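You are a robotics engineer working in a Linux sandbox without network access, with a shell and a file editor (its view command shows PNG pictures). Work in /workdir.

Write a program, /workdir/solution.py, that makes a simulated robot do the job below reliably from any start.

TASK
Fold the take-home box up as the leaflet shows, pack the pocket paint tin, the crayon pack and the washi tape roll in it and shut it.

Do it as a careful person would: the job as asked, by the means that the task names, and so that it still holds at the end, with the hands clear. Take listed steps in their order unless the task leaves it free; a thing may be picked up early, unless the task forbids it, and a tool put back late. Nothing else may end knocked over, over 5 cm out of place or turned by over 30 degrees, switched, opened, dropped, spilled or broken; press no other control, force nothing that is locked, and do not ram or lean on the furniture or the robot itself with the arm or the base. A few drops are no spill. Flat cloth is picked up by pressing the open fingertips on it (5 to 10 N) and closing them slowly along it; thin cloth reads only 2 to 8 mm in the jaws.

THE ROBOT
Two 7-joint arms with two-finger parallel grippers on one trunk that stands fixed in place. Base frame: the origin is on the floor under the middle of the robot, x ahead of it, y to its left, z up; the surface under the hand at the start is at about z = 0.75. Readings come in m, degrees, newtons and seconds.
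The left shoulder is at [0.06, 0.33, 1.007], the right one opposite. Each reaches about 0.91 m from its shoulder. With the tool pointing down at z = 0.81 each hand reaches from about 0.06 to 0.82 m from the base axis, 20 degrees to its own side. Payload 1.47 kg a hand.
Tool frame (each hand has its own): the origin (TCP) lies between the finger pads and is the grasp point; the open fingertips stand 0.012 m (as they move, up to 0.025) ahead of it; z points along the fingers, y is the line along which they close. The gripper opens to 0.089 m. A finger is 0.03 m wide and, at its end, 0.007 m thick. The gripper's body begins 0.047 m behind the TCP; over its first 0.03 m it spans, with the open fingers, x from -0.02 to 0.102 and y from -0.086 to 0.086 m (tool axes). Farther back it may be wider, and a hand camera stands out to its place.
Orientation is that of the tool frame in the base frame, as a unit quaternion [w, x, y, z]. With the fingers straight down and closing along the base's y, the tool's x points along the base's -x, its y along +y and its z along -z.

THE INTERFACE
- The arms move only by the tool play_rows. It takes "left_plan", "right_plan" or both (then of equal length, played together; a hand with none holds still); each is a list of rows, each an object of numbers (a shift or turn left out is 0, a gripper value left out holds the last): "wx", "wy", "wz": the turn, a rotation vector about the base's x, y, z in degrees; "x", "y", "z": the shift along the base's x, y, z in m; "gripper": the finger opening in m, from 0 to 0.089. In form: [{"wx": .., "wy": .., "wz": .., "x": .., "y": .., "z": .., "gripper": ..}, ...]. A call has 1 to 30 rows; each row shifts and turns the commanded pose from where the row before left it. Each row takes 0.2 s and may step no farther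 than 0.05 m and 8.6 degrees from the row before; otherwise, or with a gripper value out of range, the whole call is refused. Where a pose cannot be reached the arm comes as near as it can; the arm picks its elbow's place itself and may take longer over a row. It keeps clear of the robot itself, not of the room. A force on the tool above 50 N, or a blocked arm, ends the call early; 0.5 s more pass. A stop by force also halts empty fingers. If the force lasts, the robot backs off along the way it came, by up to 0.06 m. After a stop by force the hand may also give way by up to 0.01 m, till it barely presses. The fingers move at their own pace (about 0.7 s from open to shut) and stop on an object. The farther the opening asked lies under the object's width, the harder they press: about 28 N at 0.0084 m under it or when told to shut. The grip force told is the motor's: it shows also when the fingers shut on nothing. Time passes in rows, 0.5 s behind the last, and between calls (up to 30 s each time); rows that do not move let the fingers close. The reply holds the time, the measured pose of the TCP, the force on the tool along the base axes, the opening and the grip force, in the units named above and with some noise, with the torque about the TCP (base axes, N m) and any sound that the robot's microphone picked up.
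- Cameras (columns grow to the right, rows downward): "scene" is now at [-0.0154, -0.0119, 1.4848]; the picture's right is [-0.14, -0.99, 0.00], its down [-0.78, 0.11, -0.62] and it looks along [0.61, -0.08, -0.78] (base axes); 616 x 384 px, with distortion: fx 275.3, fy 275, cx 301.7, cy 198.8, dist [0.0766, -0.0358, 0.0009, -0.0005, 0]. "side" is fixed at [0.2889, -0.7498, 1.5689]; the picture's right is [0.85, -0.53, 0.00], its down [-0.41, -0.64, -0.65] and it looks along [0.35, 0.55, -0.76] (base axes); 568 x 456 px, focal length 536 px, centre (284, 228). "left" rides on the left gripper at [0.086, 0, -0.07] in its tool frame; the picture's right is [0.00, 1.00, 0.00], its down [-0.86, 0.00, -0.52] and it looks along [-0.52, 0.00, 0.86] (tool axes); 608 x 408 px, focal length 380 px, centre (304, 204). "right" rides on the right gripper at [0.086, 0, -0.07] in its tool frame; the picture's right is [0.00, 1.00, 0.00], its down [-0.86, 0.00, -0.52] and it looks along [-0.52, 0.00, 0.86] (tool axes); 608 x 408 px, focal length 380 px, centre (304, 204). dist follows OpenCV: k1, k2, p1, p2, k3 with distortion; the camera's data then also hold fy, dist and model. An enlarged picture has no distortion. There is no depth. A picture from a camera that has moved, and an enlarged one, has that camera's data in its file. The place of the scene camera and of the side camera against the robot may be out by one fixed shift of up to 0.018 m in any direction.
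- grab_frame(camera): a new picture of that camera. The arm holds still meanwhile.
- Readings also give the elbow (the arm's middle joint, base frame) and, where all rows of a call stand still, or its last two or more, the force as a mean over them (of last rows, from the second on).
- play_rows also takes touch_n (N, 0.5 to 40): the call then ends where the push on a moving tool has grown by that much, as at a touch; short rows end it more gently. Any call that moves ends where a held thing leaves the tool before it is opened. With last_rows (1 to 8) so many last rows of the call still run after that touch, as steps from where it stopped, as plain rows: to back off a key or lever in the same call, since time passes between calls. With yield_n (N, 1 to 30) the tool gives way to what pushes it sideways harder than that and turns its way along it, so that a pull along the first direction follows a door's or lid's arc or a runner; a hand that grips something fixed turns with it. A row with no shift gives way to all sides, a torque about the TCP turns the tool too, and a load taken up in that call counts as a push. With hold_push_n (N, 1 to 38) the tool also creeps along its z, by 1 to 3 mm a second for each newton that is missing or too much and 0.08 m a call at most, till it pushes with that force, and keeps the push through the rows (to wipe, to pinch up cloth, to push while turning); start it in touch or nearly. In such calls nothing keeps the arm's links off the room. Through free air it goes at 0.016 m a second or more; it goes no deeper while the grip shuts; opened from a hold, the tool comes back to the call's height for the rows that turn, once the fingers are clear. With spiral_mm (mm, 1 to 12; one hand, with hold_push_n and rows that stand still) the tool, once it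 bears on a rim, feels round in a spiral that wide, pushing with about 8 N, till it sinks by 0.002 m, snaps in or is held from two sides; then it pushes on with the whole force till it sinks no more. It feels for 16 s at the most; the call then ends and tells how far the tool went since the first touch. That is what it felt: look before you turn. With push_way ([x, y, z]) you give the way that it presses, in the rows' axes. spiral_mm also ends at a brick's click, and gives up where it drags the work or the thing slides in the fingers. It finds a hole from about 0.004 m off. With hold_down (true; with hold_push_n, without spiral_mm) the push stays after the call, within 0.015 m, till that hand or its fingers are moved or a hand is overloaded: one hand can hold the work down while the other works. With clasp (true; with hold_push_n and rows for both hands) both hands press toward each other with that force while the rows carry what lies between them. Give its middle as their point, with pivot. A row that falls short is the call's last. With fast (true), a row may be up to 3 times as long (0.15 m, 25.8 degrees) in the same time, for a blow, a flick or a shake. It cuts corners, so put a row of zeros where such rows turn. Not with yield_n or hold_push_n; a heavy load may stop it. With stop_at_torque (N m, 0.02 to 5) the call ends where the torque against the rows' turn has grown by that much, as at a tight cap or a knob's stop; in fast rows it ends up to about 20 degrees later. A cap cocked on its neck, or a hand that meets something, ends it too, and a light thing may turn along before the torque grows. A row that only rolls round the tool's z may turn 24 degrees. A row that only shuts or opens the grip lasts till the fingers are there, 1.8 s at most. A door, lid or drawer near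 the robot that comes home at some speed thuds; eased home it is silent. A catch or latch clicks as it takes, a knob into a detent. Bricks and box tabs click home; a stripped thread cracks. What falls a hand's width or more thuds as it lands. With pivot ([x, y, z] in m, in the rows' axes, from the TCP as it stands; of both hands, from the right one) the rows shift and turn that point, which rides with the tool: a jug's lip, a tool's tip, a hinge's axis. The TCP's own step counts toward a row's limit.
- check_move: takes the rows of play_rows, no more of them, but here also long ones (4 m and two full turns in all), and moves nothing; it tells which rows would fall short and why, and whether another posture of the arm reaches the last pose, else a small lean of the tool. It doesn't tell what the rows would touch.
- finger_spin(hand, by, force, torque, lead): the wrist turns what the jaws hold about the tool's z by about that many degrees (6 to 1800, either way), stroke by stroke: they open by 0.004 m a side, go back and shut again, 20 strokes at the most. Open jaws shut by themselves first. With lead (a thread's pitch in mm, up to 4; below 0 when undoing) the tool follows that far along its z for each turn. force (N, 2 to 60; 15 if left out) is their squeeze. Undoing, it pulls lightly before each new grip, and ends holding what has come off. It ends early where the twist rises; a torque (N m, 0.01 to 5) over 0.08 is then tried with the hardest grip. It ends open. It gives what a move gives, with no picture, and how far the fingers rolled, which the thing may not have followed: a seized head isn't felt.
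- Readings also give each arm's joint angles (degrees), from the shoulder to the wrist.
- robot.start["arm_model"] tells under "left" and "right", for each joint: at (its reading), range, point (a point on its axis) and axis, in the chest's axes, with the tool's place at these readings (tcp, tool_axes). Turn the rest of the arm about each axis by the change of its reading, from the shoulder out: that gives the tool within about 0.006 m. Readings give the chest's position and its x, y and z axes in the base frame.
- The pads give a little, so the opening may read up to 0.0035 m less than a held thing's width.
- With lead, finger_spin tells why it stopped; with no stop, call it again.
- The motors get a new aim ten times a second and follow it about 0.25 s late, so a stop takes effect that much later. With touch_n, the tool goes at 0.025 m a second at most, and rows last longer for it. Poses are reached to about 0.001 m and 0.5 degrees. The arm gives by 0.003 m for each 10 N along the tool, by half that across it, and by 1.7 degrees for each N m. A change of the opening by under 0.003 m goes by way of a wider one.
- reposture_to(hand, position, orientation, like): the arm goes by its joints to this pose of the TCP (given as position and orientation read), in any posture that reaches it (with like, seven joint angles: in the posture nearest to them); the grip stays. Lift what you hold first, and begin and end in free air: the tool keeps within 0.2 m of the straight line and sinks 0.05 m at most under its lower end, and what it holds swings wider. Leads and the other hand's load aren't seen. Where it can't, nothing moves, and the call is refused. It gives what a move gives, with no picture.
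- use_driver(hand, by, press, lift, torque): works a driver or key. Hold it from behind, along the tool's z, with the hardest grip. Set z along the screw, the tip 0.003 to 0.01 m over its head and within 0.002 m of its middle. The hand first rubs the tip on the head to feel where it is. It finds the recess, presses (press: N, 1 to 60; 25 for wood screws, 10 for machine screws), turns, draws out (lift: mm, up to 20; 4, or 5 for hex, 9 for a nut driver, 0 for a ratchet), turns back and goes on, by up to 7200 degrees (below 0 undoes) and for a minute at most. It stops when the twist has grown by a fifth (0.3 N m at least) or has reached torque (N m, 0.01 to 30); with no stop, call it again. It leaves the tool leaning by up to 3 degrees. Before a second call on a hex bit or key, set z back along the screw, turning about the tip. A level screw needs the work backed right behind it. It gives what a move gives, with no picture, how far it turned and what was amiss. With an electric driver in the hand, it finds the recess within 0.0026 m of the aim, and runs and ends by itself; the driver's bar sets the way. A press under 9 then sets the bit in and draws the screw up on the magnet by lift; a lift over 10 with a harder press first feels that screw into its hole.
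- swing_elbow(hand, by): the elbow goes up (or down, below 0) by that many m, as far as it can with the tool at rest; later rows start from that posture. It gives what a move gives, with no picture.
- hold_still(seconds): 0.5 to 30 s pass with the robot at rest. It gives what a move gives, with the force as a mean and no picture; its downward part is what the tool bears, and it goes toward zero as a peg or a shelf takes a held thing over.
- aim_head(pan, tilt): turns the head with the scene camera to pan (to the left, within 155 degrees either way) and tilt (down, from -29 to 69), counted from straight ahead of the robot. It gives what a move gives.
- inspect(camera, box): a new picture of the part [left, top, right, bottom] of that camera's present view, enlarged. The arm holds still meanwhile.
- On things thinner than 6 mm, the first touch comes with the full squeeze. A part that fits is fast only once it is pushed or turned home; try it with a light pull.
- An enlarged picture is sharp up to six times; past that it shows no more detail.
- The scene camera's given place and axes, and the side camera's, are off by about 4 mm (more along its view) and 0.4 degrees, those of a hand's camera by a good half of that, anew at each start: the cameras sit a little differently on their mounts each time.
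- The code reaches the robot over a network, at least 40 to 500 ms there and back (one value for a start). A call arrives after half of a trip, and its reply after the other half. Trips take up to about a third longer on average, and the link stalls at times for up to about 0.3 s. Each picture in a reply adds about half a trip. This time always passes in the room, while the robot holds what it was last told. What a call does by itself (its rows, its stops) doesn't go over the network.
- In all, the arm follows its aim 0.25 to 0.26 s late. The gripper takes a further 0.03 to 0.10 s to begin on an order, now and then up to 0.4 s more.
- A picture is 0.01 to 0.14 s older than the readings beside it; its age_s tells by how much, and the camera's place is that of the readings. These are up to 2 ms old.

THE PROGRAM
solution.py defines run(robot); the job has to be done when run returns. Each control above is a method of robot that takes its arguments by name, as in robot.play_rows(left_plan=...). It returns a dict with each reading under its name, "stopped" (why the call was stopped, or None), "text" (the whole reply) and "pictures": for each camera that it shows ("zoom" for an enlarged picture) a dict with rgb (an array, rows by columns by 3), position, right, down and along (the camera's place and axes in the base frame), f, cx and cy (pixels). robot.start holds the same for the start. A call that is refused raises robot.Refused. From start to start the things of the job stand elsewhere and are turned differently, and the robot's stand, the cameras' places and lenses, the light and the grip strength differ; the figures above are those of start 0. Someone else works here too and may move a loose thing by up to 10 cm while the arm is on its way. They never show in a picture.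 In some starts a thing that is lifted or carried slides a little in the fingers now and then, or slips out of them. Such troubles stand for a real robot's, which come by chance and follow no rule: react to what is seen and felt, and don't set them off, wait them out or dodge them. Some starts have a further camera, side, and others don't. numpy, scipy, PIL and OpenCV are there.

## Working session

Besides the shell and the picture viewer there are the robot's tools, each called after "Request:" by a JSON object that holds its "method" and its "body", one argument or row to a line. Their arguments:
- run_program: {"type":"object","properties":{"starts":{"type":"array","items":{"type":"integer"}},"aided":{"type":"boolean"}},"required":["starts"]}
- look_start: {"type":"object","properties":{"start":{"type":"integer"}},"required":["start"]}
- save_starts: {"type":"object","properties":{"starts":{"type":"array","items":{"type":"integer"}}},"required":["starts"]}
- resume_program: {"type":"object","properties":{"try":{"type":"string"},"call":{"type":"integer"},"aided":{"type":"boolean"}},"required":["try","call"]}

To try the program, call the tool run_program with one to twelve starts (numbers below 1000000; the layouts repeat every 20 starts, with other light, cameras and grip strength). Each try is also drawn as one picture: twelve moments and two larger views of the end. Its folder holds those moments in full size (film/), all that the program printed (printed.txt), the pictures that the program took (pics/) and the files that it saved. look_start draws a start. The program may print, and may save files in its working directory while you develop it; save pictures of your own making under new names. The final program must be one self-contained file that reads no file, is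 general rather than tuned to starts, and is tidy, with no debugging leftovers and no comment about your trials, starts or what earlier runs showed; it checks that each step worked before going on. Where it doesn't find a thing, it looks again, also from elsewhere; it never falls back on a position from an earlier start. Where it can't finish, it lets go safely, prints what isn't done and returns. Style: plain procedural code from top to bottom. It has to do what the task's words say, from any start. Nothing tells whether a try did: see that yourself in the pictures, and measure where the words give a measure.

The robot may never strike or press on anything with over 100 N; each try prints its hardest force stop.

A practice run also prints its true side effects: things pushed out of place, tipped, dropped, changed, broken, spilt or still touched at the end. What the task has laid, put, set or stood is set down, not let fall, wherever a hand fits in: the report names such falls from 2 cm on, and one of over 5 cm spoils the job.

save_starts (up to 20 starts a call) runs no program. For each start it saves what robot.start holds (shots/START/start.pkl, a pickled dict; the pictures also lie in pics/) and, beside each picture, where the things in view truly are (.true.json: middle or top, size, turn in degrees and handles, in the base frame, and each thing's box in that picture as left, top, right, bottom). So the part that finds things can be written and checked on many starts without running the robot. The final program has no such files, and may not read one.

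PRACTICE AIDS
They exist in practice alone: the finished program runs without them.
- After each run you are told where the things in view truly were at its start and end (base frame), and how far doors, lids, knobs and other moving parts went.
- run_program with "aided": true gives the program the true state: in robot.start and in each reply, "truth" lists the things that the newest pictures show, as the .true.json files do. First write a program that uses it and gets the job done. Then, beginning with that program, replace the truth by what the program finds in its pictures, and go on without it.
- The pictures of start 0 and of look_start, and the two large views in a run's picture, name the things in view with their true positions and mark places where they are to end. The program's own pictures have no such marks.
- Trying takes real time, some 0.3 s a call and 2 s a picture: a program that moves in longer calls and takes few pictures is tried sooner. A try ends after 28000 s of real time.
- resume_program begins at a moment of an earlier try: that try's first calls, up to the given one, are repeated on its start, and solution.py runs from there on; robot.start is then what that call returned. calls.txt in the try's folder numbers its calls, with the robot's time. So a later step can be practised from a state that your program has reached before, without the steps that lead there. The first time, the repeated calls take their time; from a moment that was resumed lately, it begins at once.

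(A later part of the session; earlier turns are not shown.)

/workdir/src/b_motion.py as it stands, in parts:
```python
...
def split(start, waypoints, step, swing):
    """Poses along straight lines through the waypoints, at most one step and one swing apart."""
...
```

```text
truly, parts that move: take-home box right side turns from 90 (shut) to 0 (open) degrees: -0 at the start, -0 to 155.9 on the way, 89.5 at the end; take-home box inner wall turns from 90 (shut) to 0 (open) degrees: -0 at the start, -0.2 to 108.9 on the way, 86.9 at the end; take-home box back wall turns from 90 (shut) to 0 (open) degrees: -0 at the start, -0.3 to 90.5 on the way, 87.6 at the end; take-home box right back ear turns from 90 (shut) to 0 (open) degrees: 0 at the start, -60.8 to 163.7 on the way, 89.5 at the end; take-home box wall top turns from 90 (shut) to 0 (open) degrees: -0 at the start, -0 to 121.9 on the way, 92.3 at the end; take-home box right front ear turns from 90 (shut) to 0 (open) degrees: -0 at the start, -60.8 to 156.7 on the way, 89.6 at the end; take-home box front wall turns from 90 (shut) to 0 (open) degrees: -0 at the start, -0 to 90.6 on the way, 89.5 at the end; take-home box left side turns from 90 (shut) to 0 (open) degrees: -0 at the start, -0 to 158.4 on the way, 89.5 at the end
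The box is folded, packed and shut.

start 516: the program ran to its end; ended at 825 s after 437 calls; force stops 0; side effects: none; picture: runs/105_start516/film.png
truly, at the start (base frame, m): take-home box middle [0.397, -0.087, 0.751], turned 158.0 degrees; pocket paint tin middle [0.412, 0.322, 0.759], turned -126.0 degrees; take-home box inside top [0.397, -0.089, 0.753], turned 158.0 degrees; crayon pack middle [0.562, 0.312, 0.759], turned 35.0 degrees; washi tape roll middle [0.351, 0.167, 0.759], turned -43.0 degrees; take-home box right side middle [0.297, -0.047, 0.751], turned to -0.0 degrees (shut 90.0, open 0.0); take-home box front wall middle [0.439, 0.018, 0.751], turned to -0.0 degrees (shut 90.0, open 0.0); take-home box wall top middle [0.451, 0.046, 0.751], turned to -0.0 degrees (shut 90.0, open 0.0); take-home box right front ear middle [0.339, 0.057, 0.751], turned to -0.0 degrees (shut 90.0, open 0.0); take-home box left side middle [0.498, -0.128, 0.751], turned to -0.0 degrees (shut 90.0, open 0.0); take-home box back wall middle [0.355, -0.192, 0.751], turned to -0.0 degrees (shut 90.0, open 0.0); take-home box inner wall middle [0.462, 0.073, 0.751], turned to -0.0 degrees (shut 90.0, open 0.0); take-home box left front ear middle [0.539, -0.023, 0.751], turned to -0.0 degrees (shut 90.0, open 0.0); take-home box right back ear middle [0.255, -0.151, 0.751], turned to 0.0 degrees (shut 90.0, open 0.0); take-home box left back ear middle [0.456, -0.232, 0.751], turned to 0.0 degrees (shut 90.0, open 0.0); take-home box lid middle [0.315, -0.293, 0.751], turned to -0.0 degrees (shut 90.0, open 0.0)
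truly, at the end (base frame, m): take-home box middle [0.411, -0.109, 0.751], turned -173.0 degrees; pocket paint tin middle [0.38, -0.142, 0.762], turned -83.0 degrees; take-home box inside top [0.411, -0.11, 0.753], turned -173.0 degrees; crayon pack middle [0.444, -0.133, 0.762], turned 96.0 degrees; washi tape roll middle [0.387, -0.066, 0.762], turned -81.0 degrees; take-home box right back ear middle [0.369, -0.198, 0.778], turned to 89.5 degrees (shut 90.0, open 0.0); take-home box back wall middle [0.421, -0.196, 0.778], turned to 87.6 degrees (shut 90.0, open 0.0); take-home box left back ear middle [0.472, -0.186, 0.778], turned to 89.5 degrees (shut 90.0, open 0.0)
truly, parts that move: take-home box right side turns from 90 (shut) to 0 (open) degrees: -0 at the start, -0 to 154.2 on the way, 89.6 at the end; take-home box front wall turns from 90 (shut) to 0 (open) degrees: -0 at the start, -0 to 90.6 on the way, 89.5 at the end; take-home box wall top turns from 90 (shut) to 0 (open) degrees: -0 at the start, -0 to 118.9 on the way, 93.7 at the end; take-home box right front ear turns from 90 (shut) to 0 (open) degrees: -0 at the start, -54.3 to 154.8 on the way, 89.6 at the end; take-home box left side turns from 90 (shut) to 0 (open) degrees: -0 at the start, -0 to 158.8 on the way, 89.6 at the end; take-home box back wall turns from 90 (shut) to 0 (open) degrees: -0 at the start, -0.1 to 90.5 on the way, 87.6 at the end; take-home box inner wall turns from 90 (shut) to 0 (open) degrees: -0 at the start, -0 to 107.8 on the way, 85.5 at the end; take-home box left front ear turns from 90 (shut) to 0 (open) degrees: -0 at the start, -69.4 to 154.4 on the way, 89.6 at the end
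The box is folded, packed and shut.

start 517: the program ran to its end; ended at 758 s after 447 calls; force stops 0; side effects: none; picture: runs/105_start517/film.png
truly, at the start (base frame, m): take-home box middle [0.426, -0.091, 0.751], turned -176.0 degrees; pocket paint tin middle [0.6, 0.184, 0.759], turned 176.0 degrees; take-home box inside top [0.426, -0.093, 0.753], turned -176.0 degrees; crayon pack middle [0.458, 0.234, 0.759], turned 96.0 degrees; washi tape roll middle [0.328, 0.152, 0.759], turned -96.0 degrees; take-home box back wall middle [0.434, -0.204, 0.751], turned to -0.0 degrees (shut 90.0, open 0.0); take-home box left back ear middle [0.542, -0.196, 0.751], turned to 0.0 degrees (shut 90.0, open 0.0); take-home box left side middle [0.534, -0.083, 0.751], turned to -0.0 degrees (shut 90.0, open 0.0); take-home box right back ear middle [0.326, -0.211, 0.751], turned to 0.0 degrees (shut 90.0, open 0.0); take-home box right side middle [0.318, -0.098, 0.751], turned to -0.0 degrees (shut 90.0, open 0.0); take-home box lid middle [0.441, -0.312, 0.751], turned to 0.0 degrees (shut 90.0, open 0.0); take-home box inner wall middle [0.414, 0.081, 0.751], turned to -0.0 degrees (shut 90.0, open 0.0); take-home box front wall middle [0.418, 0.022, 0.751], turned to -0.0 degrees (shut 90.0, open 0.0); take-home box left lid wing middle [0.539, -0.308, 0.751], turned to 0.0 degrees (shut 90.0, open 0.0); box leaflet middle [0.721, -0.187, 0.883], turned -88.0 degrees; take-home box wall top middle [0.416, 0.052, 0.751], turned to -0.0 degrees (shut 90.0, open 0.0)
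truly, at the end (base frame, m): take-home box middle [0.411, -0.089, 0.751], turned -174.0 degrees; pocket paint tin middle [0.384, -0.123, 0.762], turned 96.0 degrees; take-home box inside top [0.411, -0.091, 0.753], turned -174.0 degrees; crayon pack middle [0.447, -0.112, 0.762], turned 96.0 degrees; washi tape roll middle [0.38, -0.054, 0.762], turned -132.0 degrees; take-home box right back ear middle [0.368, -0.178, 0.778], turned to 89.4 degrees (shut 90.0, open 0.0); folded painting t-shirt middle [0.639, 0.575, 0.781], turned -89.0 degrees; take-home box back wall middle [0.421, -0.176, 0.778], turned to 87.6 degrees (shut 90.0, open 0.0); folded painting t-shirt middle [0.642, 0.58, 0.76], turned -91.0 degrees; take-home box left back ear middle [0.472, -0.166, 0.778], turned to 89.4 degrees (shut 90.0, open 0.0)
truly, parts that move: take-home box back wall turns from 90 (shut) to 0 (open) degrees: -0 at the start, -0.1 to 90.5 on the way, 87.6 at the end; take-home box left back ear turns from 90 (shut) to 0 (open) degrees: 0 at the start, -66.2 to 162.5 on the way, 89.4 at the end; take-home box left side turns from 90 (shut) to 0 (open) degrees: -0 at the start, -0 to 158 on the way, 89.4 at the end; take-home box right back ear turns from 90 (shut) to 0 (open) degrees: 0 at the start, -53.8 to 163.4 on the way, 89.4 at the end; take-home box right side turns from 90 (shut) to 0 (open) degrees: -0 at the start, -0 to 153.9 on the way, 89.4 at the end; take-home box lid turns from 90 (shut) to 0 (open) degrees: 0 at the start, -0.3 to 92.2 on the way, 92.2 at the end; take-home box inner wall turns from 90 (shut) to 0 (open) degrees: -0 at the start, -0.6 to 107.7 on the way, 87.5 at the end; take-home box front wall turns from 90 (shut) to 0 (open) degrees: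 -0 at the start, -0 to 90.9 on the way, 89.5 at the end
The box is folded, packed and shut.

start 519: the program ran to its end; ended at 971 s after 524 calls; force stops 0; side effects: none; picture: runs/105_start519/film.png
truly, at the start (base frame, m): take-home box middle [0.582, -0.269, 0.751], turned 165.0 degrees; pocket paint tin middle [0.568, 0.116, 0.759], turned -138.0 degrees; take-home box inside top [0.582, -0.27, 0.753], turned 165.0 degrees; crayon pack middle [0.687, 0.01, 0.759], turned 154.0 degrees; washi tape roll middle [0.515, 0.012, 0.759], turned -104.0 degrees; take-home box right back ear middle [0.449, -0.349, 0.751], turned to 0.0 degrees (shut 90.0, open 0.0); take-home box right side middle [0.478, -0.24, 0.751], turned to -0.0 degrees (shut 90.0, open 0.0); take-home box back wall middle [0.553, -0.378, 0.751], turned to -0.0 degrees (shut 90.0, open 0.0); take-home box right lid wing middle [0.429, -0.46, 0.751], turned to 0.0 degrees (shut 90.0, open 0.0); take-home box lid middle [0.524, -0.482, 0.751], turned to 0.0 degrees (shut 90.0, open 0.0); take-home box right front ear middle [0.508, -0.132, 0.751], turned to -0.0 degrees (shut 90.0, open 0.0); take-home box front wall middle [0.612, -0.159, 0.751], turned to -0.0 degrees (shut 90.0, open 0.0); take-home box left back ear middle [0.657, -0.406, 0.751], turned to 0.0 degrees (shut 90.0, open 0.0); take-home box inner wall middle [0.628, -0.102, 0.751], turned to -0.0 degrees (shut 90.0, open 0.0); take-home box left side middle [0.687, -0.297, 0.751], turned to -0.0 degrees (shut 90.0, open 0.0); take-home box wall top middle [0.62, -0.131, 0.751], turned to -0.0 degrees (shut 90.0, open 0.0)
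truly, at the end (base frame, m): take-home box middle [0.517, -0.059, 0.751], turned -180.0 degrees; pocket paint tin middle [0.482, -0.094, 0.762], turned -89.0 degrees; take-home box inside top [0.517, -0.061, 0.753], turned -180.0 degrees; crayon pack middle [0.546, -0.085, 0.762], turned 90.0 degrees; washi tape roll middle [0.489, -0.017, 0.762], turned -149.0 degrees
truly, parts that move: take-home box right back ear turns from 90 (shut) to 0 (open) degrees: 0 at the start, -53.7 to 163.5 on the way, 89.5 at the end; take-home box right side turns from 90 (shut) to 0 (open) degrees: -0 at the start, -0 to 154.1 on the way, 89.6 at the end; take-home box back wall turns from 90 (shut) to 0 (open) degrees: -0 at the start, -0.3 to 90.5 on the way, 87.6 at the end; take-home box right lid wing turns from 90 (shut) to 0 (open) degrees: 0 at the start, 0 to 168.7 on the way, 91.8 at the end; take-home box lid turns from 90 (shut) to 0 (open) degrees: 0 at the start, -0.2 to 92.4 on the way, 92.4 at the end; take-home box right front ear turns from 90 (shut) to 0 (open) degrees: -0 at the start, -53.7 to 155.5 on the way, 89.6 at the end; take-home box front wall turns from 90 (shut) to 0 (open) degrees: -0 at the start, -0 to 90.6 on the way, 89.5 at the end; take-home box left back ear turns from 90 (shut) to 0 (open) degrees: 0 at the start, -57 to 161.8 on the way, 89.5 at the end
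Could not make room: the paint tin is not in the fingers.
Could not fold the near wing: the near wing does not stand square.
The box is folded, packed and shut.

start 546: the program ran to its end; ended at 791 s after 445 calls; force stops 0; side effects: none; picture: runs/105_start546/film.png
truly, at the start (base frame, m): take-home box middle [0.329, -0.009, 0.751], turned 177.0 degrees; pocket paint tin middle [0.358, 0.286, 0.759], turned -119.0 degrees; take-home box inside top [0.329, -0.011, 0.753], turned 177.0 degrees; crayon pack middle [0.534, 0.259, 0.759], turned -67.0 degrees; washi tape roll middle [0.545, 0.153, 0.759], turned 142.0 degrees; take-home box left side middle [0.437, -0.015, 0.751], turned to -0.0 degrees (shut 90.0, open 0.0); take-home box left back ear middle [0.43, -0.128, 0.751], turned to 0.0 degrees (shut 90.0, open 0.0); take-home box back wall middle [0.322, -0.122, 0.751], turned to -0.0 degrees (shut 90.0, open 0.0); take-home box left front ear middle [0.443, 0.097, 0.751], turned to -0.0 degrees (shut 90.0, open 0.0); take-home box front wall middle [0.336, 0.104, 0.751], turned to -0.0 degrees (shut 90.0, open 0.0); take-home box inner wall middle [0.339, 0.163, 0.751], turned to -0.0 degrees (shut 90.0, open 0.0); take-home box right side middle [0.221, -0.002, 0.751], turned to -0.0 degrees (shut 90.0, open 0.0); take-home box wall top middle [0.337, 0.134, 0.751], turned to -0.0 degrees (shut 90.0, open 0.0); take-home box right back ear middle [0.214, -0.115, 0.751], turned to 0.0 degrees (shut 90.0, open 0.0); take-home box left lid wing middle [0.413, -0.239, 0.751], turned to 0.0 degrees (shut 90.0, open 0.0); take-home box lid middle [0.316, -0.23, 0.751], turned to 0.0 degrees (shut 90.0, open 0.0)
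truly, at the end (base frame, m): take-home box middle [0.358, 0.082, 0.751], turned -164.0 degrees; pocket paint tin middle [0.336, 0.043, 0.762], turned -73.0 degrees; take-home box inside top [0.358, 0.081, 0.753], turned -164.0 degrees; crayon pack middle [0.395, 0.068, 0.762], turned -74.0 degrees; washi tape roll middle [0.318, 0.112, 0.762], turned 114.0 degrees; take-home box wall top middle [0.335, 0.163, 0.804], turned to 94.0 degrees (shut 90.0, open 0.0); take-home box left front ear middle [0.385, 0.177, 0.778], turned to 89.6 degrees (shut 90.0, open 0.0); take-home box front wall middle [0.334, 0.166, 0.778], turned to 89.5 degrees (shut 90.0, open 0.0); take-home box lid flap middle [0.337, 0.155, 0.783], turned to 87.4 degrees (shut 90.0, open 0.0); take-home box inner wall middle [0.336, 0.159, 0.778], turned to 85.3 degrees (shut 90.0, open 0.0); take-home box right front ear middle [0.285, 0.148, 0.778], turned to 89.6 degrees (shut 90.0, open 0.0); take-home box lid middle [0.36, 0.075, 0.805], turned to 92.3 degrees (shut 90.0, open 0.0); take-home box left lid wing middle [0.434, 0.1, 0.784], turned to 88.0 degrees (shut 90.0, open 0.0); take-home box left side middle [0.436, 0.105, 0.778], turned to 89.7 degrees (shut 90.0, open 0.0); folded painting t-shirt middle [0.589, 0.675, 0.781], turned -89.0 degrees
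truly, parts that move: take-home box left side turns from 90 (shut) to 0 (open) degrees: -0 at the start, -0 to 158.6 on the way, 89.7 at the end; take-home box left back ear turns from 90 (shut) to 0 (open) degrees: 0 at the start, -67.9 to 165.3 on the way, 89.5 at the end; take-home box back wall turns from 90 (shut) to 0 (open) degrees: -0 at the start, -0.1 to 90.5 on the way, 87.6 at the end; take-home box left front ear turns from 90 (shut) to 0 (open) degrees: -0 at the start, -68 to 154.9 on the way, 89.6 at the end; take-home box front wall turns from 90 (shut) to 0 (open) degrees: -0 at the start, -0 to 90.5 on the way, 89.5 at the end; take-home box inner wall turns from 90 (shut) to 0 (open) degrees: -0 at the start, -0.9 to 98.4 on the way, 85.3 at the end; take-home box right side turns from 90 (shut) to 0 (open) degrees: -0 at the start, -0 to 157.3 on the way, 89.7 at the end; take-home box wall top turns from 90 (shut) to 0 (open) degrees: -0 at the start, -0 to 117.8 on the way, 94 at the end
The box is folded, packed and shut.

start 535: the program ran to its end; ended at 1086 s after 508 calls; force stops 0; side effects: none; picture: runs/105_start535/film.png
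truly, at the start (base frame, m): take-home box middle [0.534, -0.188, 0.751], turned -176.0 degrees; pocket paint tin middle [0.459, 0.109, 0.759], turned 85.0 degrees; take-home box inside top [0.534, -0.189, 0.753], turned -176.0 degrees; crayon pack middle [0.596, 0.254, 0.759], turned 3.0 degrees; washi tape roll middle [0.615, 0.07, 0.759], turned -56.0 degrees; take-home box right side middle [0.426, -0.195, 0.751], turned to -0.0 degrees (shut 90.0, open 0.0); take-home box right front ear middle [0.418, -0.083, 0.751], turned to -0.0 degrees (shut 90.0, open 0.0); take-home box right back ear middle [0.434, -0.308, 0.751], turned to 0.0 degrees (shut 90.0, open 0.0); take-home box front wall middle [0.526, -0.075, 0.751], turned to -0.0 degrees (shut 90.0, open 0.0); take-home box back wall middle [0.542, -0.301, 0.751], turned to -0.0 degrees (shut 90.0, open 0.0); take-home box wall top middle [0.524, -0.045, 0.751], turned to -0.0 degrees (shut 90.0, open 0.0); take-home box inner wall middle [0.522, -0.015, 0.751], turned to -0.0 degrees (shut 90.0, open 0.0); take-home box left side middle [0.642, -0.18, 0.751], turned to -0.0 degrees (shut 90.0, open 0.0); take-home box right lid wing middle [0.453, -0.419, 0.751], turned to 0.0 degrees (shut 90.0, open 0.0); take-home box left front ear middle [0.634, -0.068, 0.751], turned to -0.0 degrees (shut 90.0, open 0.0); take-home box left back ear middle [0.65, -0.292, 0.751], turned to 0.0 degrees (shut 90.0, open 0.0)
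truly, at the end (base frame, m): take-home box middle [0.478, -0.087, 0.751], turned -178.0 degrees; pocket paint tin middle [0.45, -0.117, 0.762], turned 92.0 degrees; take-home box inside top [0.478, -0.088, 0.753], turned -178.0 degrees; crayon pack middle [0.509, -0.111, 0.762], turned 91.0 degrees; washi tape roll middle [0.451, -0.048, 0.762], turned -102.0 degrees; take-home box right back ear middle [0.429, -0.172, 0.778], turned to 89.5 degrees (shut 90.0, open 0.0); take-home box back wall middle [0.481, -0.174, 0.778], turned to 87.6 degrees (shut 90.0, open 0.0)
truly, parts that move: take-home box right side turns from 90 (shut) to 0 (open) degrees: -0 at the start, -0 to 158.4 on the way, 89.7 at the end; take-home box right front ear turns from 90 (shut) to 0 (open) degrees: -0 at the start, -69 to 154.9 on the way, 89.6 at the end; take-home box right back ear turns from 90 (shut) to 0 (open) degrees: 0 at the start, -69 to 163.9 on the way, 89.5 at the end; take-home box front wall turns from 90 (shut) to 0 (open) degrees: -0 at the start, -0.1 to 90.6 on the way, 89.5 at the end; take-home box back wall turns from 90 (shut) to 0 (open) degrees: -0 at the start, -0.4 to 90.5 on the way, 87.6 at the end; take-home box wall top turns from 90 (shut) to 0 (open) degrees: -0 at the start, -0 to 117.6 on the way, 93.8 at the end; take-home box inner wall turns from 90 (shut) to 0 (open) degrees: -0 at the start, -0 to 109.5 on the way, 85.4 at the end; take-home box left side turns from 90 (shut) to 0 (open) degrees: -0 at the start, -0 to 158.5 on the way, 89.8 at the end
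Could not make room: the paint tin is not in the fingers.
Could not pack the items: the paint tin slipped out.
The box is folded, packed and shut.
```

```bash
cd /workdir && python - <<'EOF'
import glob
from PIL import Image, ImageDraw
S=[508,509,510,511,512,513,514,516,517,519,546,535]
W,H=462,288
m=Image.new('RGB',(W*4,H*3))
for i,s in enumerate(S):
    f=sorted(glob.glob(f'runs/105_start{s}/pics/*zoom*.png'))[-1]
    im=Image.open(f).convert('RGB').resize((W,H)); ImageDraw.Draw(im).text((5,5),f'{s} {f.split("/")[-1]}',fill='yellow'); m.paste(im,(i%4*W,i//4*H))
m.save('pics/m.png')
m=Image.new('RGB',(W*4,H*3))
for i,s in enumerate(S):
    f=sorted(glob.glob(f'runs/105_start{s}/pics/*zoom*.png'))[-4]
    im=Image.open(f).convert('RGB').resize((W,H)); ImageDraw.Draw(im).text((5,5),f'{s} {f.split("/")[-1]}',fill='yellow'); m.paste(im,(i%4*W,i//4*H))
m.save('pics/m2.png')
EOF
```

```text
(no output)
```

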